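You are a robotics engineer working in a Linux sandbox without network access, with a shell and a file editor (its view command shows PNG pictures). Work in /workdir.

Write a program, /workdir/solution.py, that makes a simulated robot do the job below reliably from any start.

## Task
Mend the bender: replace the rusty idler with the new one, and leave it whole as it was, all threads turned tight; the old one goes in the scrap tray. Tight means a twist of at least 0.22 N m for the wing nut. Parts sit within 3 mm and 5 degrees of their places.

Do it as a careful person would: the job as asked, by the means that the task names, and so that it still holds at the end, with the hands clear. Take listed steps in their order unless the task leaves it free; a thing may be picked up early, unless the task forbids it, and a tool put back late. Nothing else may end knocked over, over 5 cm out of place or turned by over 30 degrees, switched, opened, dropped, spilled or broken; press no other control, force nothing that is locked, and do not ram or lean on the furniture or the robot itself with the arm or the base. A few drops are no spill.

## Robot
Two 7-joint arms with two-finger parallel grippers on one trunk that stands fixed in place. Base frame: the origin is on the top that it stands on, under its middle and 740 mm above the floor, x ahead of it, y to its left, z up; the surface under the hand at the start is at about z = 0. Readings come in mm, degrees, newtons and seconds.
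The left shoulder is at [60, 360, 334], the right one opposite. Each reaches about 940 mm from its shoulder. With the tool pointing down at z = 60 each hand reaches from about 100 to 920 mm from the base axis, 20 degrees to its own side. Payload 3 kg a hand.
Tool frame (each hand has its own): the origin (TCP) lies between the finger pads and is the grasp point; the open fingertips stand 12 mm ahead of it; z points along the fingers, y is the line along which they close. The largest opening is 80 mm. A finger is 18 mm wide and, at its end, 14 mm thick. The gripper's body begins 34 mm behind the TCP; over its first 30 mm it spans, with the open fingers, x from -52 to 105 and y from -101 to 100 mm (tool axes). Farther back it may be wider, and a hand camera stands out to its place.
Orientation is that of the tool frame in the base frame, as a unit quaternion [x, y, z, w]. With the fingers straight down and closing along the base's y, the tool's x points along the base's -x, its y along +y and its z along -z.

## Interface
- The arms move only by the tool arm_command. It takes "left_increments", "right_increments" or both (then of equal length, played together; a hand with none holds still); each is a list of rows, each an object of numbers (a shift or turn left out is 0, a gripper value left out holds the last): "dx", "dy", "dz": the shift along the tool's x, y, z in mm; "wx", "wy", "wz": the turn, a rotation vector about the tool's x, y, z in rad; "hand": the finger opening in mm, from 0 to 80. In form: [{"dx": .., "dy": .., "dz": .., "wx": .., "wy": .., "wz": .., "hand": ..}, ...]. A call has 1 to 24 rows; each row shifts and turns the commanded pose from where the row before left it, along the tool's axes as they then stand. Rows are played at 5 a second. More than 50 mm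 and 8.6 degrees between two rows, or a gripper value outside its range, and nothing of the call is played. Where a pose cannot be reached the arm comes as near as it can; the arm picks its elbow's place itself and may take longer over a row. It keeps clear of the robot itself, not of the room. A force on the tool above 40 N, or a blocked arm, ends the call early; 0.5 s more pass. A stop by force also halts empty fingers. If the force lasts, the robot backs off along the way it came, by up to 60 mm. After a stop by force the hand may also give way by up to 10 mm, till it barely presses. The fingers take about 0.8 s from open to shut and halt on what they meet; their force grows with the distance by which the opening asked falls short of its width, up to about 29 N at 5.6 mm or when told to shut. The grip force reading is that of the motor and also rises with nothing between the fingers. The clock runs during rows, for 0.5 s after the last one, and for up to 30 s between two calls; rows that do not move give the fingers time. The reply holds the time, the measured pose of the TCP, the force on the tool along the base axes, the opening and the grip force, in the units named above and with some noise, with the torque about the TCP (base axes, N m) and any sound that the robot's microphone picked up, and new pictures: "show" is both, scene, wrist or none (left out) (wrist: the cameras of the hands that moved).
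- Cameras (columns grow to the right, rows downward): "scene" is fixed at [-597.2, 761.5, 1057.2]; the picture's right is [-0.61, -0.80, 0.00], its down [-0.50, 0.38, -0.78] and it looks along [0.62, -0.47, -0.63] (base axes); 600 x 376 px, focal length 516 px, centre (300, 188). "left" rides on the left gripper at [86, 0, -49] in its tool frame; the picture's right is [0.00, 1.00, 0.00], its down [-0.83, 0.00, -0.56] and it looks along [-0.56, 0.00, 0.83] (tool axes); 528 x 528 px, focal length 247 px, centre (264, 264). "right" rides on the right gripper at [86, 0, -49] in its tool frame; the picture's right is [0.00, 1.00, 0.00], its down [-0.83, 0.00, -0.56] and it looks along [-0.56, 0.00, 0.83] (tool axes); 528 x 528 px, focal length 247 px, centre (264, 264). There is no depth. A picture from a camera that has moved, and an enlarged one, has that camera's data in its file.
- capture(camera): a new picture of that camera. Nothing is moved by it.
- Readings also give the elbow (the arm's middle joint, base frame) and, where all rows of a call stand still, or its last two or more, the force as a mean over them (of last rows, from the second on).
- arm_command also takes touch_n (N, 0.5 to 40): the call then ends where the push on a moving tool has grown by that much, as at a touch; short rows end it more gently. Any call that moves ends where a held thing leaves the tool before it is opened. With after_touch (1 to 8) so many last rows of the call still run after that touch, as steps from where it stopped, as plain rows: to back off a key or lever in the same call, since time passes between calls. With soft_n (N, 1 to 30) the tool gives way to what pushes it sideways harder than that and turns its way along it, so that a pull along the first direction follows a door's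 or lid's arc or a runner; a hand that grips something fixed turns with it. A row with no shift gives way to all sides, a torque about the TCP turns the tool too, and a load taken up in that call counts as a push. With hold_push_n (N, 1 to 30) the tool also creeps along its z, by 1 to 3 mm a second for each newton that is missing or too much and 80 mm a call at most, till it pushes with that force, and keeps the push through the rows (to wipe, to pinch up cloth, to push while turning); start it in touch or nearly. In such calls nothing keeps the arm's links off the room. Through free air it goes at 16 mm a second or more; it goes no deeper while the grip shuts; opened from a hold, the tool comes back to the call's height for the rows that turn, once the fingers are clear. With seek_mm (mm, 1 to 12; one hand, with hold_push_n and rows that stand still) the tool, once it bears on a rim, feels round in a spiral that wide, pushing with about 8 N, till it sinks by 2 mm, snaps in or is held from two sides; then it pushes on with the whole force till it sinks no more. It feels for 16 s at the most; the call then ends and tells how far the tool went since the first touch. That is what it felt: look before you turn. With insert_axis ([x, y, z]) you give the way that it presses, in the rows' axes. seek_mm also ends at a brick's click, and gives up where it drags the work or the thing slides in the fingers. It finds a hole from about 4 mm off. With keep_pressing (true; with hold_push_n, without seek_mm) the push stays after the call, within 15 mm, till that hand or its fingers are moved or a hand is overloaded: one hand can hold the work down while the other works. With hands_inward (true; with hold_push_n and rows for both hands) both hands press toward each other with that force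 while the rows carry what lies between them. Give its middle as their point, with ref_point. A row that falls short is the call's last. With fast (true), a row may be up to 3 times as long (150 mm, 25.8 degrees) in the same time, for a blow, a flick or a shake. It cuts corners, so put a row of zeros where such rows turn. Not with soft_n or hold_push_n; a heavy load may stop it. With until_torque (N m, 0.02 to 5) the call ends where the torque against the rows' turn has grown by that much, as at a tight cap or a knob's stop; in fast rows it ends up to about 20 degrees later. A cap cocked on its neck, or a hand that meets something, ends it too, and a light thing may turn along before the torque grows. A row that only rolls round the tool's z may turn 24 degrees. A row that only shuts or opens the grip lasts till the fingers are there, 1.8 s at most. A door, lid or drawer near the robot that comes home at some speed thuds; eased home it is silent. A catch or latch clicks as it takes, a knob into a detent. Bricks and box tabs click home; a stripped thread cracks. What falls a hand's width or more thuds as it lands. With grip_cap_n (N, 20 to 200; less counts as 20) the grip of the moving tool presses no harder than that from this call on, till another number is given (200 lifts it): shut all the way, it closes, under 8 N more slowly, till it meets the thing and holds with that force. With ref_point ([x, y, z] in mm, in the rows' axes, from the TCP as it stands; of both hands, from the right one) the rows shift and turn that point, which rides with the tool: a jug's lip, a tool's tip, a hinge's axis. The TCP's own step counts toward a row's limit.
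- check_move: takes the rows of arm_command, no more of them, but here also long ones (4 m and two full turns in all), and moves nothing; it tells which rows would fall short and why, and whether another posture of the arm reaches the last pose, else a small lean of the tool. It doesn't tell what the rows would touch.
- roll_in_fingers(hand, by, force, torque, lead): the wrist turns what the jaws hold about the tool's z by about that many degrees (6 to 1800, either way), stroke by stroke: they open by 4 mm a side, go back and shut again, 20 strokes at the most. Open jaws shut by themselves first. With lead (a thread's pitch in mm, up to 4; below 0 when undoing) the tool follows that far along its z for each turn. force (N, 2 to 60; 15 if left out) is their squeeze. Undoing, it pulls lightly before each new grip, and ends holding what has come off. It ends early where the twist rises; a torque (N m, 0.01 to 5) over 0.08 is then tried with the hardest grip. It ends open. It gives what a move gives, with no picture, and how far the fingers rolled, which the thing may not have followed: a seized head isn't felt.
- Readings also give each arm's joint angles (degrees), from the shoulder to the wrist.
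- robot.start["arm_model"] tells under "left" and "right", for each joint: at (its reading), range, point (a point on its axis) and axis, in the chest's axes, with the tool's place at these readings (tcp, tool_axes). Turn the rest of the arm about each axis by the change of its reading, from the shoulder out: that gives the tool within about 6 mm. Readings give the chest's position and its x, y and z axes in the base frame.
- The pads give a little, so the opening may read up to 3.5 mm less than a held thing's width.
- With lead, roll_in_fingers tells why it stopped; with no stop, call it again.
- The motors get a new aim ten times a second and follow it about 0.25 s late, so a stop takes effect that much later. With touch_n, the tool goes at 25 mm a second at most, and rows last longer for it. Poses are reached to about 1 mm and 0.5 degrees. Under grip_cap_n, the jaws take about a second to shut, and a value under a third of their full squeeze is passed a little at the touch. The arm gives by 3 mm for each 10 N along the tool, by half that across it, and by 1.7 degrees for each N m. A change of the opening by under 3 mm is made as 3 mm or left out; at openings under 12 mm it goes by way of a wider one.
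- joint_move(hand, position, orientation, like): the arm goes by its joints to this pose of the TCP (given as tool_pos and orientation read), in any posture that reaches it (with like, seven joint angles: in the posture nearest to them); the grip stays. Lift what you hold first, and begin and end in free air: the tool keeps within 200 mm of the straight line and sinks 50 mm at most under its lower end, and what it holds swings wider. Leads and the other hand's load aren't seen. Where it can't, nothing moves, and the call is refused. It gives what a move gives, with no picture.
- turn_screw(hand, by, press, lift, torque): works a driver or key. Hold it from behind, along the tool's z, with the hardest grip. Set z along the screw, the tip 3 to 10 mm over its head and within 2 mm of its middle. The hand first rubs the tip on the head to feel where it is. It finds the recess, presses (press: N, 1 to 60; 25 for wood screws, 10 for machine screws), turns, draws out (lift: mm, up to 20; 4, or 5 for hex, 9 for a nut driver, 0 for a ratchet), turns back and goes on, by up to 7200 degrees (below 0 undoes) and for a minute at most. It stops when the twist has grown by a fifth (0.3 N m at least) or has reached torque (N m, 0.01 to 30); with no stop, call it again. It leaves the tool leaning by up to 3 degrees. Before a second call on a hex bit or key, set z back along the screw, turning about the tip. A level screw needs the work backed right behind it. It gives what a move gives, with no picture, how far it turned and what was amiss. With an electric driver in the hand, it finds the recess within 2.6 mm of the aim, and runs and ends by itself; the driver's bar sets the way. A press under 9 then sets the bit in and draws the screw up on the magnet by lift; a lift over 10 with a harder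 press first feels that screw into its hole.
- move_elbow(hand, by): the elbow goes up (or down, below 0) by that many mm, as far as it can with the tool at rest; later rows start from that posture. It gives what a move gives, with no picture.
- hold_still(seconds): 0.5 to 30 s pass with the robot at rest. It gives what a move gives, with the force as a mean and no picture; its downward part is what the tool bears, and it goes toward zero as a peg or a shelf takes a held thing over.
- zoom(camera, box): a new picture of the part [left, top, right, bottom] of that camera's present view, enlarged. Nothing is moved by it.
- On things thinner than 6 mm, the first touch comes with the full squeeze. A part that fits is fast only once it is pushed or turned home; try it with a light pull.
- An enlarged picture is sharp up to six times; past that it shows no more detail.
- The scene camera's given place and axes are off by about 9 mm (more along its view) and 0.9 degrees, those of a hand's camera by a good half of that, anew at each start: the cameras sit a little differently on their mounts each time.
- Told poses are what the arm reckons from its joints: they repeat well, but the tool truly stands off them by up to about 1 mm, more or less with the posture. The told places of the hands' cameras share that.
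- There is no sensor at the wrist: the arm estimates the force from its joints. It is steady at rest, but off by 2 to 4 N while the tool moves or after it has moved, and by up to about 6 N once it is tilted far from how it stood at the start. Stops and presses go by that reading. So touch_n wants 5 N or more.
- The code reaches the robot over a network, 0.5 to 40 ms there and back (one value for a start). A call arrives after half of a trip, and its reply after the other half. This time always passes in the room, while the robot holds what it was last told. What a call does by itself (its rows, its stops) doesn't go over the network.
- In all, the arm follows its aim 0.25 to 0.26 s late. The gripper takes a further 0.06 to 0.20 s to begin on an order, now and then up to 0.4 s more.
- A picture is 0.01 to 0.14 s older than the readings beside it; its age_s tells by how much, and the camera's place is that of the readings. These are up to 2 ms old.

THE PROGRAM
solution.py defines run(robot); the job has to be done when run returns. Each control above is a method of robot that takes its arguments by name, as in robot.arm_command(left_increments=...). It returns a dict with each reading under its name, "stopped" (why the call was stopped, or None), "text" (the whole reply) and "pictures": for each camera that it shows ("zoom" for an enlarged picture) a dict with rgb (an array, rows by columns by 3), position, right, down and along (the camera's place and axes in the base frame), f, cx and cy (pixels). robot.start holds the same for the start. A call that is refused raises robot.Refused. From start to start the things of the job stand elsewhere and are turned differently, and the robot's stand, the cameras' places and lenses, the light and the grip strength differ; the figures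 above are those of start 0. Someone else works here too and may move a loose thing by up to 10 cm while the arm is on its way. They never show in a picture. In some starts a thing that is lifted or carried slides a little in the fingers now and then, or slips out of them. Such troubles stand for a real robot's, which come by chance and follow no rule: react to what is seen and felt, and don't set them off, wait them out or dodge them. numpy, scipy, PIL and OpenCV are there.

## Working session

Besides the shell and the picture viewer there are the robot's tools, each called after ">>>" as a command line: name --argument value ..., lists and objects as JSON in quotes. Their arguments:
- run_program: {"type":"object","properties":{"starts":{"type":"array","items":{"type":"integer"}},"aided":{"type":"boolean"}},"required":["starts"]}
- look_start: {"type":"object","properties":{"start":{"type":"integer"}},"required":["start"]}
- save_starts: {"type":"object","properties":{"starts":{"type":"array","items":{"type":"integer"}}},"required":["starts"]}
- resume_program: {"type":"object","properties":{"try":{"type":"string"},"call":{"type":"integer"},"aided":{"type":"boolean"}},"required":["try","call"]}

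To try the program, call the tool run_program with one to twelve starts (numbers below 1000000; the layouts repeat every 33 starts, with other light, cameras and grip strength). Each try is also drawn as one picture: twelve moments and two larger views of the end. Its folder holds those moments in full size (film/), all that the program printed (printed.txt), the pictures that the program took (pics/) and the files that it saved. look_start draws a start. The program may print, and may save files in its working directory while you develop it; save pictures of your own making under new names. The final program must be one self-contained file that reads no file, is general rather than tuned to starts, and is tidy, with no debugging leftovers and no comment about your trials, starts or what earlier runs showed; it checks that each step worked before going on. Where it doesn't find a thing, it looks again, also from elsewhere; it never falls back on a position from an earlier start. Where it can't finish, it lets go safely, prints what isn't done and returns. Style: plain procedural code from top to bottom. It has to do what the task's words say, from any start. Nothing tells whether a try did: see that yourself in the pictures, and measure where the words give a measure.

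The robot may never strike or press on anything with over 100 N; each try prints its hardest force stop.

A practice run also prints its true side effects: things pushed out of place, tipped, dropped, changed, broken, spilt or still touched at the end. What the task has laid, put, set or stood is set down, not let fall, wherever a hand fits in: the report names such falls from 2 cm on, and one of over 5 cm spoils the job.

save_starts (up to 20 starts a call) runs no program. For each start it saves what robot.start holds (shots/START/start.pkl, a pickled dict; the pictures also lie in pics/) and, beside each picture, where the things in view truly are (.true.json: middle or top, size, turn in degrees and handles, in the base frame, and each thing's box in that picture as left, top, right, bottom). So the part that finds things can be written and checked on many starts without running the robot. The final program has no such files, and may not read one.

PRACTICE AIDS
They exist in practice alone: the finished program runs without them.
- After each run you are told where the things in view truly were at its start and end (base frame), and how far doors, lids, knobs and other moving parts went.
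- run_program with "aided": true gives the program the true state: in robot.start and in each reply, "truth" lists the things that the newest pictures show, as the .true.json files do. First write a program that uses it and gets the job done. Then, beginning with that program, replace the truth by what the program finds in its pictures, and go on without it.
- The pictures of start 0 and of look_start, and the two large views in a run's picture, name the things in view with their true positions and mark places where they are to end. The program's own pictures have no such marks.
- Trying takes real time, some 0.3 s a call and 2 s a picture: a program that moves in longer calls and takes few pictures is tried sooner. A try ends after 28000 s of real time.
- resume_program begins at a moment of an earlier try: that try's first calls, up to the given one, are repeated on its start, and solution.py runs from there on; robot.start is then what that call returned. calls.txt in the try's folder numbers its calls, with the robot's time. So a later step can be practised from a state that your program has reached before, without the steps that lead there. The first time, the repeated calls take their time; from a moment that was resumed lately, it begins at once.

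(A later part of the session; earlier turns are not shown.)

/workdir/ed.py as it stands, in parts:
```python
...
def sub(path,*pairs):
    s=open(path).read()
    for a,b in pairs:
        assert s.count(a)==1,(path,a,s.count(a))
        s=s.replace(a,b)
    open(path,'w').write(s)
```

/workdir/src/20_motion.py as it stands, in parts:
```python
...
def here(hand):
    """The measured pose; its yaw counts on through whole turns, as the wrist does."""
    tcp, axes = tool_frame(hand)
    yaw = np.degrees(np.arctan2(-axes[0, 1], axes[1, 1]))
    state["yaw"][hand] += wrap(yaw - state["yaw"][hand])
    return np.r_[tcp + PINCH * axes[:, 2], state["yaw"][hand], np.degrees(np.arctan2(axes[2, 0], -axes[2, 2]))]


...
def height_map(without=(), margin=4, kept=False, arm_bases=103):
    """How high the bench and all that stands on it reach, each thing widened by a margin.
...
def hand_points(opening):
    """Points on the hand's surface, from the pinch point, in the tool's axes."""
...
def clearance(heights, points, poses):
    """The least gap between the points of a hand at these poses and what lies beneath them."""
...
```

```bash
cd /workdir && cat src/50_run.py src/dev.py t_drop.py t_job.py mk.sh
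```

```text
# ---------------------------------------------------------------- the job

def pick_up(name, targets, grips):
    """Take a part with one of the grips that also serves at one of the targets; False if there is none."""
    grip = choose_grip(name, targets, grips)
    if grip:
        log('grip', grip['hand'], grip['pose'], [grip[k] for k in ('opening', 'height', 'short', 'aside')])
        take(grip)
        lift_out()
    return bool(grip)


def handy_spots(name, tilt=0):
    """Free spots from which the right hand can take a part again with room to spare."""
    heights = height_maps(name)[1:]
    grip, spots = grips_for(name, "right", [tilt])[0], free_spots(name)
    return list(islice((spot for spot in spots if any(put_poses(grip, [spot], heights))), 40)) or spots


def keep_room(name):
    """Keep a spot free for a big part, so that the small ones do not take it."""
    for spot in handy_spots(name)[:1]:
        state["kept"][name] = spot


def relay(name, tilt):
    """Move a part that stands awkwardly to a handy spot, by any hold of either hand. False if none reaches it."""
    spots, changes = handy_spots(name, tilt), [{}, *SPARE_HOLDS[kind_of(name)]]
    tilts = sorted(range(-35, 61 if kind_of(name) == "idler" else 41, 5), key=abs)
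    untwist()
    if places[name][1] > 150 and not is_seated(name):
        stand_aside(places[name])
    if not pick_up(name, spots, grips_for(name, "right", tilts, changes)):
        made_way = travel("right", np.array([330, -400, 330, 0, 0]))
        if not (made_way and pick_up(name, spots, grips_for(name, "left", tilts, changes))):
            return False
    set_down(goals_for(spots))
    stand_aside(seats["far nut"])
    return True


def dig_out(name):
    """Stand a part on a free spot by any pinch; if none reaches it, move the nearest other part away."""
    if not stand_up(name):
        gaps = {other: np.linalg.norm(middle_at(other, places[other]) - middle_at(name, places[name])) - radius_of(kind_of(other))
                for other in state["parked"] - {name, "rusty idler"}}
        if min(gaps.values(), default=99) > 70 or not relay(min(gaps, key=gaps.get), 0):
            miss(name, f"no grip reaches the {name}")


def fetch(name, targets, tilts=PLAIN_TILTS):
    """Take a part with a grip that serves at one of the targets, by way of a handier spot if need be."""
    for _ in range(3):
        untwist()
        if pick_up(name, targets, grips_for(name, "right", tilts)):
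            return
        if not relay(name, tilts[0]) and not is_seated(name):
            dig_out(name)
            raise Setback(f"the {name} was hard to get at")
    raise Setback(f"no grip reaches the {name}")


def park(name):
    spots = [state["kept"].pop(name)] if name in state["kept"] else []
    spots += handy_spots(name, state["swing"][name][0] if name in state["swing"] else 0)
    if all(np.linalg.norm(places[name][:3] - spot[:3]) > 12 for spot in spots):
        fetch(name, spots)
        set_down(goals_for(spots))


def park_nut(name):
    if is_seated(name):
        reach_nut(name)
        spots = handy_spots(name, state["swing"][name][0])
        unscrew(name)
        lift_out()
        set_down(goals_for(spots))
    else:
        park(name)


def in_tray(name):
    tray = places["tray"]
    return np.all(np.abs(turned(places[name][:2] - tray[:2], -tray[3])) < [45, 65]) and places[name][2] < 10


def scrap(name):
    tray = places["tray"]
    targets = [standing(name, *tray[:2] + turned([x, y], tray[3]), 4) for x in (15, 26, 0) for y in (20, 40, 0, -20)]
    tilts = (*PLAIN_TILTS, 32)
    if not in_tray(name):
        fetch(name, targets, tilts)
    elif not (is_upright(name) and pick_up(name, targets, grips_for(name, "right", tilts))):
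        if stand_up(name):
            raise Setback(f"the {name} lay askew in the tray")
        return
    set_down(goals_for(targets))
    places["tray"], score = refine([photograph("right")], "tray", tray, 10)
    log('tray', places["tray"] - tray, '%.2f' % score)
    if score < 0.15 or not in_tray(name):
        raise Setback("the tray is not where it was")


def fit(name):
    fetch(name, [seats[name]])
    slide_on(seats[name])
    if name == "cap":
        press_home()
    let_go(seats[name].copy())


def fit_crank(name):
    """Put the crank on its shaft, and turn it to where it pointed before."""
    seat = seats[name]
    if not is_seated(name) or places[name][2] > seat[2]:
        fit(name)
    for _ in range(3):
        guesses = np.array([shifted(seat, yaw=yaw) for yaw in range(-180, 180)])
        scores = match(views_of(places["bender"]), name, guesses, GRAINS[name])
        places[name] = guesses[scores.argmax()]
        log('crank', places[name] - seat, '%.2f' % scores.max())
        if scores.max() < 0.15:
            miss(name, "the crank is not on its shaft")
        if abs(places[name][3] - seat[3]) < 2.5:
            return
        grip = choose_grip(name, [], grips_for(name, "right", PLAIN_TILTS))
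        if not grip:
            break
        take(grip)
        guarded("right", shifted(here("right"), yaw=seat[3] - places[name][3]), degrees=4)
        let_go(seat.copy())
    raise Setback("the crank does not point where it did")


def fit_nut(name):
    if is_seated(name):
        reach_nut(name)
    else:
        fetch(name, [], [state["swing"][name][0]])
        start_thread(name)
    tighten(name)


def free_hands():
    """After a setback: lay a held part on the bench, open the fingers and back away."""
    for _ in range(3):
        try:
            if state["held"]:
                lift_out()
                set_down(loose_goals([here(state["held"]["hand"])[4]]))
        except Setback as setback:
            print(setback)
            log('SETBACK freeing', setback)
    grip, state["held"] = state["held"], None
    if grip:
        move(grip["hand"], shifted(here(grip["hand"]), z=5 - here(grip["hand"])[2]), mm=4, touch_n=8)
        places[grip["name"]] = np.r_[here(grip["hand"])[:2], 0, places[grip["name"]][3:]]
    for hand in SHOULDERS:
        if clearance(height_map(), hand_points(60), [here(hand)]) < 45:
            spread(hand, float(np.clip(reading(hand, "width") + 12, 52, 72)))
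            move(hand, *backed_off(here(hand), 30), touch_n=20)


def recover(name):
    """After a setback: look the bench over anew, find a part that is loose or has gone astray, and stand it up."""
    stand_aside(seats["far nut"])
    untwist()
    map_bench(overview())
    for _ in range(6):
        if name in state["astray"] or not is_seated(name):
            search(name)
        if is_upright(name) or (name == "rusty idler" and in_tray(name)):
            return
        dig_out(name)
    raise Setback(f"the {name} does not stay upright")


def persist(step, *names):
    """Do a step of the job, picking up again after setbacks. True once it is done."""
    for attempt in range(10):
        try:
            if attempt and names:
                recover(*names)
            step(*names)
            state["failed poses"].clear()
            state["ruled out"].clear()
            state["clutter"] = False
            return True
        except (Setback, state["robot"].Refused) as setback:
            print(setback)
            log('SETBACK', setback)
            rep('right')
            free_hands()
    return False


STEPS = [
    ("take off the cap", park, "cap"), ("take off the crank", park, "crank"),
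    ("undo the near wing nut", park_nut, "near nut"), ("undo the far wing nut", park_nut, "far nut"),
    ("take off the top plate", park, "plate"), ("put the rusty idler in the scrap tray", scrap, "rusty idler"),
    ("fit the new idler", fit, "new idler"), ("fit the top plate", fit, "plate"),
    ("tighten the far wing nut", fit_nut, "far nut"), ("tighten the near wing nut", fit_nut, "near nut"),
    ("fit the crank", fit_crank, "crank"), ("press on the cap", fit, "cap"),
]


def begin(robot):
    places.clear()
    seats.clear()
    state.update({"robot": robot, "reply": robot.start, "yaw": {hand: 0 for hand in SHOULDERS}, "held": None,
                  "last sound": "", "clutter": False, "wood": {}, "mount": {hand: np.zeros(6) for hand in SHOULDERS}, "bench end": 750,
                  "room": np.full(MAP_SIZE, np.inf),
                  "swing": {}, "kept": {}, "parked": set(), "astray": set(), "failed poses": [], "ruled out": []})


def run(robot):
    begin(robot)
    to_do = list(STEPS)
    if persist(survey):
        keep_room("plate")
        while to_do and persist(*to_do[0][1:]):
            del to_do[0]
    persist(overview)
    print("Not done: " + "; ".join(step[0] for step in to_do) if to_do else "The bender is mended.")

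# ---- dev
np.set_printoptions(precision=1,suppress=True,linewidth=200)
import json,time as _t
def log(*a):
    with open('log.txt','a') as f: print(*a,file=f)
def rep(hand,tag=''):
    r=state['reply']
    extra=[l[:110] for l in r['text'].split('\n') if not l.startswith(('time','left','right','chest','head pan','stopped','stops so far','truth'))]
    log(tag,'%.0f'%r['time'],here(hand),'F',*r[hand+'_wrist_force'],'Tz',r[hand+'_torque'][2],'w',r[hand+'_width'],[round(v) for v in r[hand+'_joint angles']],'STOP '+str(r['stopped'])[8:80] if r['stopped'] else '',extra or '')
class Counted:
    def __init__(s,r,n=0): s.r=r;s.n=n;s.start=r.start;s.Refused=r.Refused
    def __getattr__(s,k):
        f=getattr(s.r,k)
        def g(**kw):
            s.n+=1;held=state.get('held');r=None
            if k=='arm_command' and held and DROP and state['tag'] in DROPS and not kw.get('hold_push_n') and state['drops'].get((state['tag'],state['step']),0)<MAXDROP:
                key=held['hand']+'_increments';rows=kw[key]
                hit=[i for i in range(len(rows)) if RNG.random()<DROP*(2.5 if kind_of(held['name']) in('plate','nut') else 1)*(0.3 if abs(rows[i].get('dx',0))+abs(rows[i].get('dy',0))+abs(rows[i].get('dz',0))<5 else 1)]
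                if hit and 'hand' not in rows[0]:
                    i=hit[0];rows=rows[:i+2];rows[i]=dict(rows[i],hand=held['width']+9);f(**dict(kw,**{key:rows}));s.n+=1
                    r=f(**{key:[{'hand':0}]});r['stopped']='dropped for practice';k2=(state['tag'],state['step']);state['drops'][k2]=state['drops'].get(k2,0)+1
                    log('DROP',held['name'],r[held['hand']+'_tool_pos'])
            if r is None: r=f(**kw)
            if k=='capture' and r.get('truth'): TRUTH[:]=r['truth']
            if k=='capture':
                h=kw['camera'];q=state['reply']
                with open('truth.jsonl','a') as o: o.write(json.dumps(dict(tag=state.get('tag',''),time=q['time'],truth=r.get('truth'),tcp=q[h+'_tool_pos'],quat=q[h+'_orientation'],width=q[h+'_width'],mount=list(state['mount'][h]),places={k:list(v) for k,v in places.items()}))+'\n')
            return r
        return g
MAXDROP=1;TRUTH=[];RNG=np.random.default_rng()
def true_of(name): return [([round(v) for v in t['centre']],round(t['yaw']),t['tilt']) for t in TRUTH if t['name']==TN[name]]
def dump(i):
    import pickle
    d=dict(i=i,call=state['robot'].n,places=places,seats=seats,state={k:v for k,v in state.items() if k not in('robot',)})
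    d['state']['reply']={k:v for k,v in state['reply'].items() if k not in('pictures','truth')}
    d['model']={k:state['robot'].start[k] for k in('arm_model','chest position')}
    pickle.dump(d,open('state_%02d.pkl'%i,'wb'))
def restore(robot,blob):
    import pickle,base64,zlib
    d=pickle.loads(zlib.decompress(base64.b64decode(blob)))
    state['clutter']=False;state.update(d['state']);places.update(d['places']);seats.update(d['seats']);state['robot']=Counted(robot,d['call'])
    robot.start.update(d['model'])
    return d['i']
def true_place(t):
    c=np.array(t['centre'],float);yaw=t['yaw'];z=t['foot_top_z'][0]
    if t['name']=='top plate': return np.r_[c[:2]+turned([14,0],yaw+90),z,yaw+90,0,0]
    if t['name']=='crank': return np.r_[c[:2]-turned([42.9 if z<5 else 38.5,0],yaw),z,yaw,0,8*(z<5)]
    if t['name'] in('scrap tray','leaflet'): return np.r_[c[:2],0,yaw+90,0,0]
    return np.r_[c[:2],z,yaw,0,0]
TN={'cap':'shaft cap','crank':'crank','plate':'top plate','near nut':'wing nut','far nut':'wing nut','new idler':'idler','rusty idler':'rusty idler'}
def run(robot):
    try: run0(robot)
    except Exception as e:
        import traceback;log(traceback.format_exc());print('CRASH',repr(e)[:100])
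def run0(robot):
    if BLOB: first=restore(robot,BLOB)
    else:
        first=0;begin(Counted(robot))
        if not persist(survey): return
        keep_room("plate")
        log('== surveyed',state['reply']['time'],{k:v for k,v in places.items() if k in('crank','new idler','tray','leaflet')},state['bench end'])
    for i,(text,step,name) in enumerate(STEPS):
        if i<first: continue
        dump(i);t0=_t.process_time();state['tag']=name;state['step']=i;state.setdefault('drops',{})
        if i>=LAST: return
        if not persist(step,name): print('Not done:',text);break
        log('== done',i,text,'cpu %.1f'%(_t.process_time()-t0),'t',state['reply']['time'])
    else: dump(12);print('all done')
    persist(overview)
DROP=0.014;DROPS=('cap','crank','plate','near nut','far nut','rusty idler','new idler')
DROP=0;DROPS=()
#!/bin/bash
cd /workdir; cat src/[0-9]*.py src/dev.py t.py > solution.py; python3 -c "import ast;ast.parse(open('solution.py').read())"; python3 chk.py
```

```bash
cd /workdir && cat src/30_see.py
```

```text
# ---------------------------------------------------------------- seeing

def ramp(values, low, high):
    return np.clip((values - low) / (high - low), 0, 1)


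def colour_maps(rgb, hand):
    """How much each pixel looks like each material, judged against the wood of the bench."""
    logs = np.log(cv2.GaussianBlur(rgb.astype(np.float32), (0, 0), 0.7) + 8)
    tones = np.dstack([logs[..., 0] - logs[..., 1], logs[..., 2] - logs[..., 1], logs.mean(axis=2)])
    if hand not in state["wood"]:
        state["wood"][hand] = np.median(tones[(np.abs(tones[..., 0] - 0.2) < 0.2) & (tones[..., 1] < -0.15)], axis=0)
    redder, bluer, lighter = np.moveaxis(tones - state["wood"][hand], 2, 0)
    teal, pale, warm = ramp(-redder, 0.22, 0.45), ramp(bluer - redder, 0.1, 0.26), ramp(redder, 0.1, 0.28)
    grey = pale * (1 - teal)
    return dict(teal=teal, print=pale, red=ramp(redder, 0.46, 0.68), warm=warm,
                rust=warm * ramp(-bluer, -0.08, -0.02), steel=grey * ramp(lighter, -1.1, -0.8),
                black=grey * ramp(-lighter, 0.3, 0.7), wood=(1 - pale) * (1 - warm) * ramp(lighter, -0.9, -0.6))


def project(view, points):
    """Pixels of points of the base frame, allowing for how the camera really sits on its mount."""
    mount = state["mount"][view["hand"]]
    local = (points - view["position"]) @ np.array([view["right"], view["down"], view["along"]]).T - mount[:3]
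    local = local @ Rotation.from_rotvec(mount[3:], degrees=True).as_matrix()
    return local[..., :2] / np.maximum(local[..., 2:], 1) * view["f"] + [view["cx"], view["cy"]]


def sample(image, pixels):
    """Values of an image at an array (rows, columns, 2) of pixels; NaN outside it."""
    return cv2.remap(image, (pixels - 0.5).astype(np.float32), None, cv2.INTER_LINEAR,
                     borderMode=cv2.BORDER_CONSTANT, borderValue=np.nan)


def view_of(picture, hand):
    """A picture with its colour maps, which are NaN where the hand itself is in the way."""
    view = dict(picture, hand=hand)
    tcp, axes = tool_frame(hand)
    half = reading(hand, "width") / 2
    finger = np.array([[x, half + y, z] for x in (-11, 11) for y, z in ((-2, 14), (15, 14), (28, -20), (28, -34), (-2, -34))])
    body = np.array([[x, y, z] for x in (-20, 22) for y in (-102, 102) for z in (-33, -70)])
    hidden = np.zeros(picture["rgb"].shape[:2], np.uint8)
    for corners in (finger, finger * [1, -1, 1], body):
        cv2.fillConvexPoly(hidden, cv2.convexHull(project(view, tcp + corners @ axes.T).astype(np.int32)), 1)
    view["maps"] = {colour: np.where(hidden, np.nan, values).astype(np.float32)
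                    for colour, values in colour_maps(picture["rgb"], hand).items()}
    return view


def photograph(hand, spot=None, radius=0):
    """A view from a hand's camera; with a spot, enlarged to what lies within the radius of it."""
    camera = dict(state["robot"].capture(camera=hand)["pictures"][hand], hand=hand)
    if spot is None:
        return view_of(camera, hand)
    half = min(radius * camera["f"] / np.linalg.norm(spot - camera["position"]), camera["cx"])
    middle = np.clip(project(camera, spot), half, 2 * camera["cx"] - half)
    box = np.r_[middle - half, middle + half].astype(int).tolist()
    return view_of(state["robot"].zoom(camera=hand, box=box)["pictures"]["zoom"], hand)


@cache
def marks(kind, roll, step):
    """Points just inside and just outside a thing's outline from above, in its own axes.

    Steel and black paint show their colour only on top, since their sides mirror the bench.
    """
    if kind == "leaflet":
        rims = [[(y, gap) for y in range(-200, 201, 16)] + [(y, z) for y in (gap - 210, 210 - gap) for z in range(0, 150, 12)]
                for gap in (step / 2, 1.5 * step, -step / 2, -1.5 * step)]
        points = np.array([[(LEAFLET_SLOPE * z - 97, y, z) if z >= 0 else (z - 97, y, 0) for y, z in rim] for rim in rims])
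        return np.vstack(points[:2]), np.vstack(points[2:])
    axes = Rotation.from_euler("X", roll, degrees=True).as_matrix()
    corners = np.vstack(SHAPES[kind]) @ axes.T
    lows, highs = corners.min(axis=0), corners.max(axis=0)
    spans = [step * np.arange(low // step - 2, high // step + 4) for low, high in zip(lows[:2], highs[:2])]
    grid = np.stack(np.meshgrid(*spans, np.arange(lows[2], highs[2] + 0.1), indexing="ij"), -1)
    solid = fills(kind, grid @ axes) & (np.linalg.norm(grid @ axes[:, :2], axis=-1) >= BORES.get(kind, 0))
    covered = solid.any(axis=2)
    gap, nearest = distance_transform_edt(~covered, return_indices=True)
    levels = [np.where(solid, grid[..., 2], -999).max(axis=2), np.where(solid, grid[..., 2], 999).min(axis=2)]
    sheets = [np.dstack([grid[:, :, 0, :2], level[tuple(nearest)]]) @ axes
              for level in levels[:1 if COLOURS[kind] in GREYS else 2]]
    bands = covered & (distance_transform_edt(covered) <= 2), ~covered & (gap <= 2)
    return tuple(np.vstack([sheet[band] for sheet in sheets]) for band in bands)


def colour_of(name):
    return COLOURS.get(name, COLOURS[kind_of(name)])


def views_needed(kind):
    return 1 if kind in ("tray", "leaflet") else 2


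def match(views, name, guesses, step):
    """How well a thing shows at each of these places, from 0 to 1, in the one or two views that show it best."""
    kind, colour = kind_of(name), colour_of(name)
    turns = Rotation.from_euler("Z", guesses[:, 3:4], degrees=True).as_matrix()
    origin, axes = frame_of(name, guesses[0] * [0, 0, 1, 0, 1, 1])
    shares = []
    for least_seen, points in zip((0.7, 0.02), marks(kind, guesses[0, 4], step)):
        points = np.random.default_rng(0).permutation(points)[:80 if len(guesses) > 500 else 500] @ axes.T
        points = np.swapaxes(turns @ points.T, 1, 2) + guesses[:, None, :3] + [0, 0, origin[2] - guesses[0, 2]]
        values = np.array([sample(view["maps"][colour], project(view, points)) for view in views])
        shares.append(np.nansum(values, axis=2) / np.maximum(np.isfinite(values).sum(axis=2), least_seen * values.shape[2]))
    inside, outside = shares
    return np.sort(np.sqrt(inside) * (inside - outside), axis=0)[-views_needed(kind):].mean(axis=0)


def refine(views, name, place, reach):
    """The best place for a thing within about `reach` of a first guess, and its score."""
    kind = kind_of(name)
    step, radius = GRAINS[kind], np.linalg.norm(marks(kind, place[4], GRAINS[kind])[0][:, :2], axis=1).max()
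    turns = (0,) if kind in ROUND and place[4] % 180 == 0 else (-2, -1, 0, 1, 2)
    moves = np.array([[x, y, 0, turn * 57 / radius, 0, 0] for x in range(-2, 3) for y in range(-2, 3) for turn in turns])
    for grain, span, finest in ((3 * step, reach, step), (step, min(reach, 5 * step), 0.15 * step)):
        while span > finest:
            guesses = place + moves * span / 2
            scores = match(views, name, guesses, grain)
            place, span = guesses[scores.argmax()], span * 0.6
    return place, scores.max()


def find(views, name, allowed, floors=None, yaws=None):
    """The best places for a thing on the allowed cells of the map, with their scores.

    floors tells how high the thing would rest on each cell.
    """
    kind, step = kind_of(name), 3 * GRAINS[kind_of(name)]
    stride = max(int(step / MAP_CELL), 1)
    spots = map_points(0 if floors is None else floors)[::stride, ::stride]
    found = []
    for roll, lean in RESTS.get(kind, [(0, 0)]):
        origin, axes = frame_of(name, np.array([0, 0, 0, 0, roll, lean]))
        inner = origin + marks(kind, roll, step)[0] @ axes.T
        radii = np.linalg.norm(inner[:, :2], axis=1)
        seen = [sample(view["maps"][colour_of(name)], project(view, spots + [0, 0, inner[radii.argmin(), 2]])) > 0.4 for view in views]
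        near = sum(distance_transform_edt(~shown) * stride * MAP_CELL < radii.min() + 2 * step for shown in seen)
        turns = [0] if kind in ROUND and roll % 180 == 0 else np.arange(*(yaws or (0, 360)), 80 * step / radii.max())
        guesses = np.array([[*spot, turn, roll, lean] for spot in spots[allowed[::stride, ::stride] & (near >= min(len(views), views_needed(kind)))] for turn in turns])
        if len(guesses):
            scores = np.concatenate([match(views, name, batch, step) for batch in np.array_split(guesses, len(guesses) // 4000 + 1)])
            for _ in range(4):
                best = guesses[scores.argmax()]
                found.append(refine(views, name, best, 1.7 * step))
                scores[(np.linalg.norm(guesses[:, :2] - best[:2], axis=1) < 3 * step) & (np.abs(wrap(guesses[:, 3] - best[3])) < 45)] = -1
    return found


def base_edges(view):
    """Points on the outline of the bender's base in a view, with the outward directions in pixels."""
    corners = SHAPES["bender"][0]
    place = places["bender"]
    hull = corners[ConvexHull(project(view, placed(corners, place))).vertices]
    points, normals = [], []
    for first, second in zip(hull, np.roll(hull, -1, axis=0)):
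        if first[2] == second[2]:
            along = np.subtract(*project(view, placed(np.array([second, first]), place)))
            points += list(np.linspace(first, second, 44)[3:-3])
            normals += [np.array([along[1], -along[0]]) / np.linalg.norm(along)] * 38
    return np.array(points), np.array(normals)


def fit_bender(views):
    """Fit the bender's place, and the seat of the right camera with it, to the edges of its base. Returns their scatter."""
    for reach in (14, 7, 4, 3):
        offsets = np.arange(-reach - 2, reach + 2.1, 0.25)
        seen = []
        for view in views:
            points, normals = base_edges(view)
            lines = project(view, placed(points, places["bender"]))[:, None] + offsets[:, None] * normals[:, None]
            red = sample(cv2.GaussianBlur(view["rgb"][..., 0].astype(np.float32), (0, 0), 0.6), lines)
            teal = sample(view["maps"]["teal"], lines)
            rise = np.nan_to_num((red[:, 10:-6] - red[:, 6:-10]) * (teal[:, :-16] > 0.3) * (teal[:, 16:] < 0.3))
            clear = rise.max(axis=1) > 8
            pixels = lines[np.arange(len(lines)), rise.argmax(axis=1) + 8]
            seen.append((view, points[clear], normals[clear], pixels[clear]))

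        def misfit(values):
            places["bender"][[0, 1, 3]], state["mount"]["right"] = values[:3], values[3:9]
            gaps = [((project(view, placed(points, places["bender"])) - pixels) * normals).sum(axis=1) + values[9]
                    for view, points, normals, pixels in seen]
            return np.concatenate([*gaps, values[3:] / [5, 5, 5, 0.5, 0.5, 0.5, 0.3]])

        first = np.r_[places["bender"][[0, 1, 3]], state["mount"]["right"], 0]
        result = least_squares(misfit, first, loss="cauchy", f_scale=reach / 8)
        gaps = misfit(result.x)
    return np.median(np.abs(gaps)) if len(gaps) > 150 else np.inf


def silhouette(view, solids, paints=repeat(1)):
    """A shrunk view with these solids painted into it, one over the other."""
    mask = np.zeros(np.round(np.array(view["rgb"].shape[:2]) * SHRINK).astype(int), np.uint8)
    pixels = (project(view, np.vstack(solids)) * SHRINK * 16 - 8).clip(-1e5, 1e5).astype(np.int32)
    for corners, paint in zip(np.split(pixels, np.cumsum([len(solid) for solid in solids[:-1]])), paints):
        cv2.fillConvexPoly(mask, cv2.convexHull(corners), paint, shift=4)
    return mask


def evidence(view, name):
    """For each pixel of a shrunk view, from -1 to 1, whether it shows a part, and whether it shows an edge.

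    Where a known thing looks the same as the part, the first is at most 0.
    """
    colour = colour_of(name)
    known = [(placed(solid, places["bender"]), paint) for solids, paint in ((PAINTED, "teal"), (FITTINGS, "steel")) for solid in solids]
    known += [(solid, colour_of(other)) for other in places.keys() - {name, "bender", "leaflet"} for solid in solids_of(other, places[other])]
    known += [(solid, "steel") for solid in TRUNK]
    known.append((prism(rect(-200, state["bench side"] - 300, 750, state["bench side"] + 4), 0), "black"))
    solids, paints = zip(*sorted(known, key=lambda pair: pair[0][:, 2].max()))
    alike = silhouette(view, solids, [int(paint == colour or {paint, colour} == set(GREYS)) for paint in paints])
    values, rgb = (cv2.resize(image, alike.shape[::-1], interpolation=cv2.INTER_AREA) for image in (2 * view["maps"][colour] - 1, view["rgb"]))
    values = np.where(cv2.dilate(alike, np.ones((5, 5))), np.minimum(values, 0), values)
    edges = ramp(np.hypot(*np.gradient(np.log(rgb[..., 1] + np.float32(8)))), 0.02, 0.08) - 0.3
    in_sight = np.isfinite(values) & (silhouette(view, solids_of("leaflet", places["leaflet"])) == 0)
    return np.where(in_sight, values, 0), np.where(in_sight, edges, 0)


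def masks_of(views, name, middle, axes):
    """Where a part shows its colour in each shrunk view, each of its solids by its number; a steel idler does so only on top."""
    kind, masks = kind_of(name), []
    origin = middle - axes @ middle_of(kind)
    solids = sorted((origin + solid @ axes.T for solid in SHAPES[kind]), key=lambda solid: solid[:, 2].mean())
    if kind == "idler" and colour_of(name) == "steel":
        solids = [solid[solid[:, 2] > middle[2] - 8] for solid in solids]
    for view in views:
        mouths = [origin + prism(disc(x, y, radius), z) @ axes.T for x, y, z, radius, side in HOLES.get(kind, ())
                  if side * (view["position"] - origin) @ axes[:, 2] > 0]
        masks.append(silhouette(view, solids + mouths, [*range(1, len(solids) + 1), *[0] * len(mouths)]))
    return masks


@cache
def middle_of(kind):
    corners = np.vstack(SHAPES[kind])
    return (corners.min(axis=0) + corners.max(axis=0)) / 2


@cache
def radius_of(kind):
    return np.linalg.norm(np.vstack(SHAPES[kind]) - middle_of(kind), axis=1).max()


def total(values, mask):
    return cv2.mean(values, mask)[0] * cv2.countNonZero(mask)


def climb(views, clues, name, guesses, free):
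    """Shift and turn guesses (middle, axes) at random, keeping what covers more evidence; only if free do they tip.

    A part has to rest on what lies under it. At first, what speaks against a guess counts for little.
    Returns the best guess after the evidence that it covers.
    """
    kind, random = kind_of(name), np.random.default_rng(0)
    heights = height_map(without=[name, "leaflet"], margin=2)

    def rated(middle, axes):
        points = middle + (body_points(kind) - middle_of(kind)) @ axes.T
        floors, lowest = height_at(heights, points), points[:, 2].min()
        middle = middle + [0, 0, np.clip(lowest, min(floors.min(), 12), min(floors.max() + 2, 105)) - lowest]
        covered = sum(total(values, mask) + 1.3 * total(edges, cv2.morphologyEx(mask, cv2.MORPH_GRADIENT, np.ones((2, 2))))
                      for (values, edges), mask in zip(softened, masks_of(views, name, middle, axes)))
        return covered * (kind != "plate" or axes[2, 2] > 0), middle, axes

    for keep, tries, size, doubt in ((24, 40, 0.25, 0.3), (10, 80, 0.15, 0.6), (4, 120, 0.07, 1), (2, 150, 0.025, 1)):
        softened = [(np.maximum(values, -doubt), edges) for values, edges in clues]
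        best = sorted((rated(*guess) for guess in guesses), key=lambda entry: -entry[0])[:keep]
        for index, _ in product(range(len(best)), range(tries)):
            step = random.normal(size=6) * size * (random.random(6) < 0.5) * [1, 1, 1, free, free, 1]
            _, middle, axes = best[index]
            trial = rated(middle + step[:3] * radius_of(kind) / 2, Rotation.from_rotvec(step[3:]).as_matrix() @ axes)
            best[index] = max(best[index], trial, key=lambda entry: entry[0])
        guesses = [entry[1:] for entry in best]
    return max(best, key=lambda entry: entry[0])


def fit_part(views, name, spot):
    """The place, in any attitude, at which a part near a spot best fits close views, and its score up to 1."""
    kind, clues = kind_of(name), [evidence(view, name) for view in views]
    rests = [[(spot, frame_of(name, np.array([0, 0, 0, yaw, *rest]))[1]) for yaw in range(0, 360, 15)] for rest in RESTS[kind]]
    upright_fit, *fallen_fits = (climb(views, clues, name, guesses, False) for guesses in rests)
    anyhow = climb(views, clues, name, [(spot, axes) for axes in Rotation.random(400, random_state=0).as_matrix()], True)
    guesses = [fitted[1:] for fitted in (upright_fit, *fallen_fits, anyhow)]
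    free_fit = climb(views, clues, name, 3 * [(middle, axes * flip) for middle, axes in guesses for flip in (1, [-1, -1, 1])], True)
    tipped = np.degrees(np.arccos(np.clip(free_fit[2][2] @ upright_fit[2][2], -1, 1)))
    stands = tipped < 3 or upright_fit[0] > free_fit[0] * (0.97 if tipped < 20 and kind != "plate" else 0.99)
    _, middle, axes = upright_fit if stands else free_fit
    masks = [np.sign(mask) for mask in masks_of(views, name, middle, axes)]
    rims = [cv2.dilate(mask, np.ones((25, 25))) - cv2.dilate(mask, np.ones((9, 9))) for mask in masks]
    inside, outside = (np.mean([total(np.uint8(values > 0), area) / (total(np.where(values, 1, 0.3), area) + 1)
                                for (values, _), area in zip(clues, areas)]) for areas in (masks, rims))
    axes = axes * [1, -1, -1] if kind == "idler" and axes[2, 2] < 0 else axes
    origin, turns = middle - axes @ middle_of(kind), Rotation.from_matrix(axes).as_euler("ZXY", degrees=True)
    lowest = origin[2] + (np.vstack(SHAPES[kind]) @ axes[2]).min()
    log('   fit %s up/free %.2f sc %.2f' % (name, upright_fit[0] / max(free_fit[0], 1), inside - outside))
    return np.r_[origin[:2], lowest * (lowest > 3), turns[0], RESTS[kind][0] if stands else turns[1:]], inside - outside
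```

```bash
cd /workdir && cat src/35_find.py; cat chk.py
```

```text
# ---------------------------------------------------------------- finding things

def on_bender(x, y, z, yaw=0):
    bender = places["bender"]
    return np.r_[bender[:2] + turned([x, y], bender[3]), z, bender[3] + yaw, 0, 0]


def is_seated(name):
    return name in seats and np.abs(places[name][:2] - seats[name][:2]).max() < 0.01


def views_from(choices, *zoom):
    """A view by the right hand for each list of poses, from the first of them that is clear and that it gets to."""
    views, (heights, points) = [], load_and_hand()
    for poses in choices:
        untwist()
        for pose in np.array(poses, float):
            try:
                arrived = clearance(heights, points, [pose]) > 20 and travel("right", pose)
            except Setback as setback:
                print(setback)
                log('SETBACK view', setback)
                continue
            if arrived:
                if reading("right", "width") < 75:
                    spread("right", 80)
                views.append(photograph("right", *zoom))
                break
    return views


def views_of(spot, radius=None):
    """Views of a spot from three sides: from close above it or, where the hand cannot get there, from farther off.

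    With a radius they are more aslant, and enlarged to what lies within it.
    """
    inward = (HUBS["right"][1] - spot[:2]) / max(np.linalg.norm(HUBS["right"][1] - spot[:2]), 200)
    stands = [np.r_[spot[:2] + away * inward, z] for away, z in ((0, 195), (0, 260), (70, 220), (70, 290), (140, 340), (210, 400))]
    ahead, turns, zoom = (-45, (-135, -25, 85), (spot, radius)) if radius else (20, (-120, -30, 60), ())
    yaws = easy_yaw("right", spot) + np.array(turns)
    return views_from([[np.r_[stand + [*turned([ahead, 0], yaw), 0], yaw, 15] for stand in stands] for yaw in yaws], *zoom)


def locate(name, views, **options):
    """Find a big thing in the views at hand or, failing that, from above one spot after another."""
    points = map_points(0)
    on_bench = (points[..., 0] > -100) & (points[..., 0] < state["bench end"])
    for spot in (None, *SEARCH_SPOTS):
        views = views if spot is None else views_of(np.array(spot))
        place, score = max(find(views, name, on_bench, **options), key=lambda pair: pair[1], default=(None, 0))
        if name in places and match(views, name, places[name][None], GRAINS[name])[0] > max(score - 0.15, 0.2):
            return
        log('locate', name, place, '%.2f' % score)
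        if score > 0.2:
            places[name] = place
            return
    raise Setback(f"the {name} is not to be seen")


def map_bench(views):
    """Find the ends of the bench, the leaflet and the tray, and how far each point is from anything unknown."""
    points, wood = map_points(0), np.zeros(MAP_SIZE, bool)
    for view in views:
        blind = cv2.morphologyEx(np.uint8(~wood), cv2.MORPH_OPEN, np.ones((25, 25))) > 0
        wood |= blind & (np.nan_to_num(sample(view["maps"]["wood"], project(view, points))) > 0.5)
    rows, columns = (wood.sum(axis=axis) * MAP_CELL > 100 for axis in (1, 0))
    if not (rows.any() and columns.any()):
        raise Setback("no bare bench is to be seen")
    state["bench end"], state["bench side"] = points[rows, 0, 0].max(), points[0, columns, 1].min()
    locate("leaflet", views, yaws=(-70, 70))
    locate("tray", views, yaws=(-90, 90))
    known = (height_map(margin=36) > 0) & (points[..., 0] < state["bench end"] - 40)
    state["room"] = distance_transform_edt(wood | known) * MAP_CELL


def overview():
    views = views_from([[pose] for pose in OVERVIEWS])
    if not views:
        raise Setback("the right hand gets no view of the bench")
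    return views


def read_bender(views):
    """Tell from close views which way the bender faces, which idler is rusty and how the crank and nuts stand."""
    if match(views, "cap", np.array([on_bender(16, 0, 92), on_bender(-16, 0, 92)]), GRAINS["cap"]).argmax():
        places["bender"][3] += 180
    slivers = np.array([[on_bender(x, 42 * side + y, 46)[:3] for x in (-30, -32) for y in range(-6, 7)] for side in (-1, 1)])
    rust = sum(np.nansum(sample(view["maps"]["rust"], project(view, slivers)), axis=1) for view in views) / slivers.shape[1]
    log('rust', rust)
    if np.ptp(rust) < 0.25:
        raise Setback("it does not show which idler is rusty")
    side = 1 if rust[1] > rust[0] else -1
    nuts = sorted((on_bender(0, y, 53) for y in (-92, 92)), key=lambda seat: seat[1])
    seats.update({"cap": on_bender(16, 0, 92), "crank": on_bender(16, 0, 67), "plate": on_bender(16, 0, 47),
                  "near nut": nuts[0], "far nut": nuts[1],
                  "rusty idler": on_bender(-14, 42 * side, 16), "good idler": on_bender(-14, -42 * side, 16)})
    for name, period in (("crank", 360), ("near nut", 180), ("far nut", 180)):
        guesses = np.array([shifted(seats[name], yaw=yaw) for yaw in wrap(np.arange(period))])
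        seats[name] = guesses[match(views, name, guesses, GRAINS[kind_of(name)]).argmax()]
    places.update({name: seat.copy() for name, seat in seats.items()})
    seats["new idler"] = seats["rusty idler"]


def survey():
    """Find all that is on the bench, and how the right camera sits on its mount."""
    places.clear()
    for hand in SHOULDERS:
        move(hand, shifted(here(hand), z=400 - here(hand)[2]))
    stand_aside(np.array([150, 200]))
    views = overview()
    map_bench(views)
    locate("bender", views, yaws=(-90, 90))
    close = views_of(places["bender"])
    scatter = fit_bender(views + close)
    log('fit', places["bender"], state["mount"]["right"], scatter, len(close))
    if len(close) < 2 or scatter > 0.8:
        raise Setback("the bender does not show clearly")
    read_bender(close)
    map_bench(views)
    search("new idler", views + close)
    stand_aside(seats["far nut"])


def miss(name, message):
    """A part is not at the place that it was thought to have."""
    state["astray"].add(name)
    state["ruled out"].append((name, places[name].copy()))
    raise Setback(message)


def is_ruled_out(name, place):
    return any(other == name and np.all(np.abs(place - wrong)[:3] < [3, 3, 1]) for other, wrong in state["ruled out"])


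def middle_at(name, place):
    origin, axes = frame_of(name, place)
    return origin + axes @ middle_of(kind_of(name))


def without_bender(view):
    """A view in which the bender's base cannot be taken for its top plate."""
    outline = project(view, placed(PAINTED[0] * 1.03, places["bender"]))
    hidden = cv2.fillConvexPoly(np.zeros(view["rgb"].shape[:2], np.uint8), cv2.convexHull(outline.astype(np.int32)), 1)
    return dict(view, maps={"teal": np.where(hidden, np.float32("nan"), view["maps"]["teal"])})


def sightings(name, views):
    """Places where these views may show a part lying, with their scores, the likeliest first."""
    kind = kind_of(name)
    floors = height_map(without=[name], margin=0)
    points = map_points(0)[..., :2]
    for shoulder in SHOULDERS.values():
        floors[(floors == 138) & (np.linalg.norm(points - shoulder, axis=2) > 85)] = 0
    allowed = np.isin(floors, (0, 4, 6, 12, 53)) & (points[..., 0] > -120) & (points[..., 1] > state["bench side"] + 15)
    for other in places.keys() - {name}:
        if colour_of(other) == colour_of(name):
            allowed &= np.linalg.norm(points - places[other][:2], axis=2) > radius_of(kind_of(other)) * (other != "bender")
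    found = find([without_bender(view) for view in views] if kind == "plate" else views, name, allowed, floors)
    return sorted(found, key=lambda pair: -pair[1])


def on_its_pins(name, views):
    """The place on its pins at which these views best show a part, and its score."""
    kind, found = kind_of(name), [(None, 0)]
    for height in HANGS[kind]:
        yaws = range(-180, 180, 2) if kind in ("nut", "crank") else [0]
        guesses = np.array([shifted(seats[name], z=height, yaw=yaw) for yaw in yaws])
        scores = match(views, name, guesses, GRAINS[kind])
        if not is_ruled_out(name, guesses[0]):
            found.append((guesses[scores.argmax()], scores.max()))
    return max(found, key=lambda pair: pair[1])


def clutter_round(views, name, place):
    """The cells of the map round a part over which no view shows bare bench, and no known thing stands."""
    woods = np.array([sample(view["maps"]["wood"], project(view, map_points(8))) for view in views])
    hidden = (np.isfinite(woods).sum(axis=0) > 1) & ~(woods > 0.4).any(axis=0)
    known = height_map(without=[name, "clutter"], margin=8)
    for solid in solids_of(name, place):
        cv2.fillConvexPoly(known, cells_of(np.vstack([disc(x, y, 7) for x, y, _ in solid])), 1, shift=4)
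    return hidden & (known == 0)


def look_closely(name, spot):
    """The place of a part near a spot from close views, and its score; None where the hand gets no such views."""
    kind = kind_of(name)
    for _ in range(3):
        close = views_of(spot, 1.2 * radius_of(kind) + 22)
        if len(close) < 2:
            return None
        (place, score), aim = fit_part(close, name, spot), spot
        spot = middle_at(name, place)
        log('   close', len(close), aim, spot, '%.2f' % score, 'slope %.0f' % np.degrees(np.arccos(frame_of(name, place)[1][2, 2] - 1e-9)))
        if score < 0.15 or np.linalg.norm(spot - aim) < 0.3 * radius_of(kind) + 14:
            break
    if score > 0.36:
        state["clutter"] = clutter_round(close, name, place)
    if name in places and np.abs(place[:2] - seats[name][:2]).max() < 4 and np.abs(place[4:]).max() < 9:
        seat, _ = on_its_pins(name, close)
        place = place if seat is None else seat
    return place, score


def pick_out(name, views, looked):
    """The place of a part that these views hint at, made sure of from close by; or None.

    looked lists the spots that were looked at in vain.
    """
    kind, hints = kind_of(name), [hint for hint in sightings(name, views) if hint[1] > 0.12][:5]
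    if name in places:
        seat, score = on_its_pins(name, views)
        log('   on seat', seat, '%.2f' % score)
        if score > 0.3 and (kind == "plate" or all(score > other - 0.05 for _, other in hints)):
            return seat
        hints = sorted([*hints, (shifted(seats[name], z=max(HANGS[kind])), score)], key=lambda pair: -pair[1])
    for hint in hints:
        spot = middle_at(name, hint[0])
        if all(np.linalg.norm(spot[:2] - other[:2]) > 20 for other in looked):
            log('   hint', spot, '%.2f' % hint[1])
            place, score = look_closely(name, spot) or hint
            if score > 0.36:
                return place
            looked.append(spot)
    return None


def search(name, views=()):
    """Find a loose part: in the views at hand, then round where it last was, then all over the bench.

    A spot at which the part has been missed twice is passed over.
    """
    state["clutter"] = False
    misses = [middle_at(name, place) for other, place in state["ruled out"] if other == name]
    looked = [spot for spot in misses if sum(np.linalg.norm(spot - other) < 12 for other in misses) > 1]
    for spot in (None, *([places[name]] if name in places else []), *SEARCH_SPOTS):
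        views = views if spot is None else views_of(np.array(spot))
        place = pick_out(name, views, looked) if views else None
        if views: log('search', name, spot, len(views), place, 'TRUE', true_of(name))
        if place is not None:
            places[name] = place
            state["parked"].discard(name)
            state["astray"].discard(name)
            return
    state["ruled out"].clear()
    raise Setback(f"the {name} is not to be seen")


def look_again(hand, name):
    """Check from above that a loose part lies where it is thought to; returns the correction of its place.

    Where the hand put it down counts for more than the picture, and the left camera's seat is not known.
    """
    place = places[name]
    view = photograph(hand, middle_at(name, place), 1.2 * radius_of(kind_of(name)) + 22)
    seen, score = refine([view], name, place, 6 if hand == "right" else 16)
    change = seen - place
    log('look', name, place, change, '%.2f' % score)
    if score < 0.3 or np.abs(change[:2]).max() > (8 if hand == "right" else 18):
        miss(name, f"the {name} is not where it was")
    if hand == "left" or (name in state["parked"] and np.abs(change[:2]).max() < 4):
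        change[:2] = 0
        change[3] *= abs(change[3]) > 4
    places[name] = place + change
    return change


import ast,builtins,sys,symtable
src=open(sys.argv[1] if len(sys.argv)>1 else 'solution.py').read()
top=symtable.symtable(src,'s','exec');defined={s.get_name() for s in top.get_symbols() if s.is_assigned() or s.is_imported() or s.is_namespace()}|set(dir(builtins))
used=set()
def walk(t):
    for s in t.get_symbols():
        if s.is_referenced() and (s.is_global() or t is top):
            used.add(s.get_name())
            if s.get_name() not in defined: print('undefined',s.get_name(),'in',t.get_name())
    for c in t.get_children(): walk(c)
walk(top)
if len(sys.argv)>2: print('unused',defined-used-set(dir(builtins)))
```

```bash
cd /workdir && python3 - <<'E'
from ed import sub
sub('src/40_handle.py',('x','x')) if 0 else None
sub('src/50_run.py',("""        if clearance(height_map(), hand_points(60), [here(hand)]) < 45:
""","""        if clearance(height_map(), hand_points(60), [here(hand)]) < 55:
"""))
E
./res.sh t_drop.py - && echo built
```

```text
built
```

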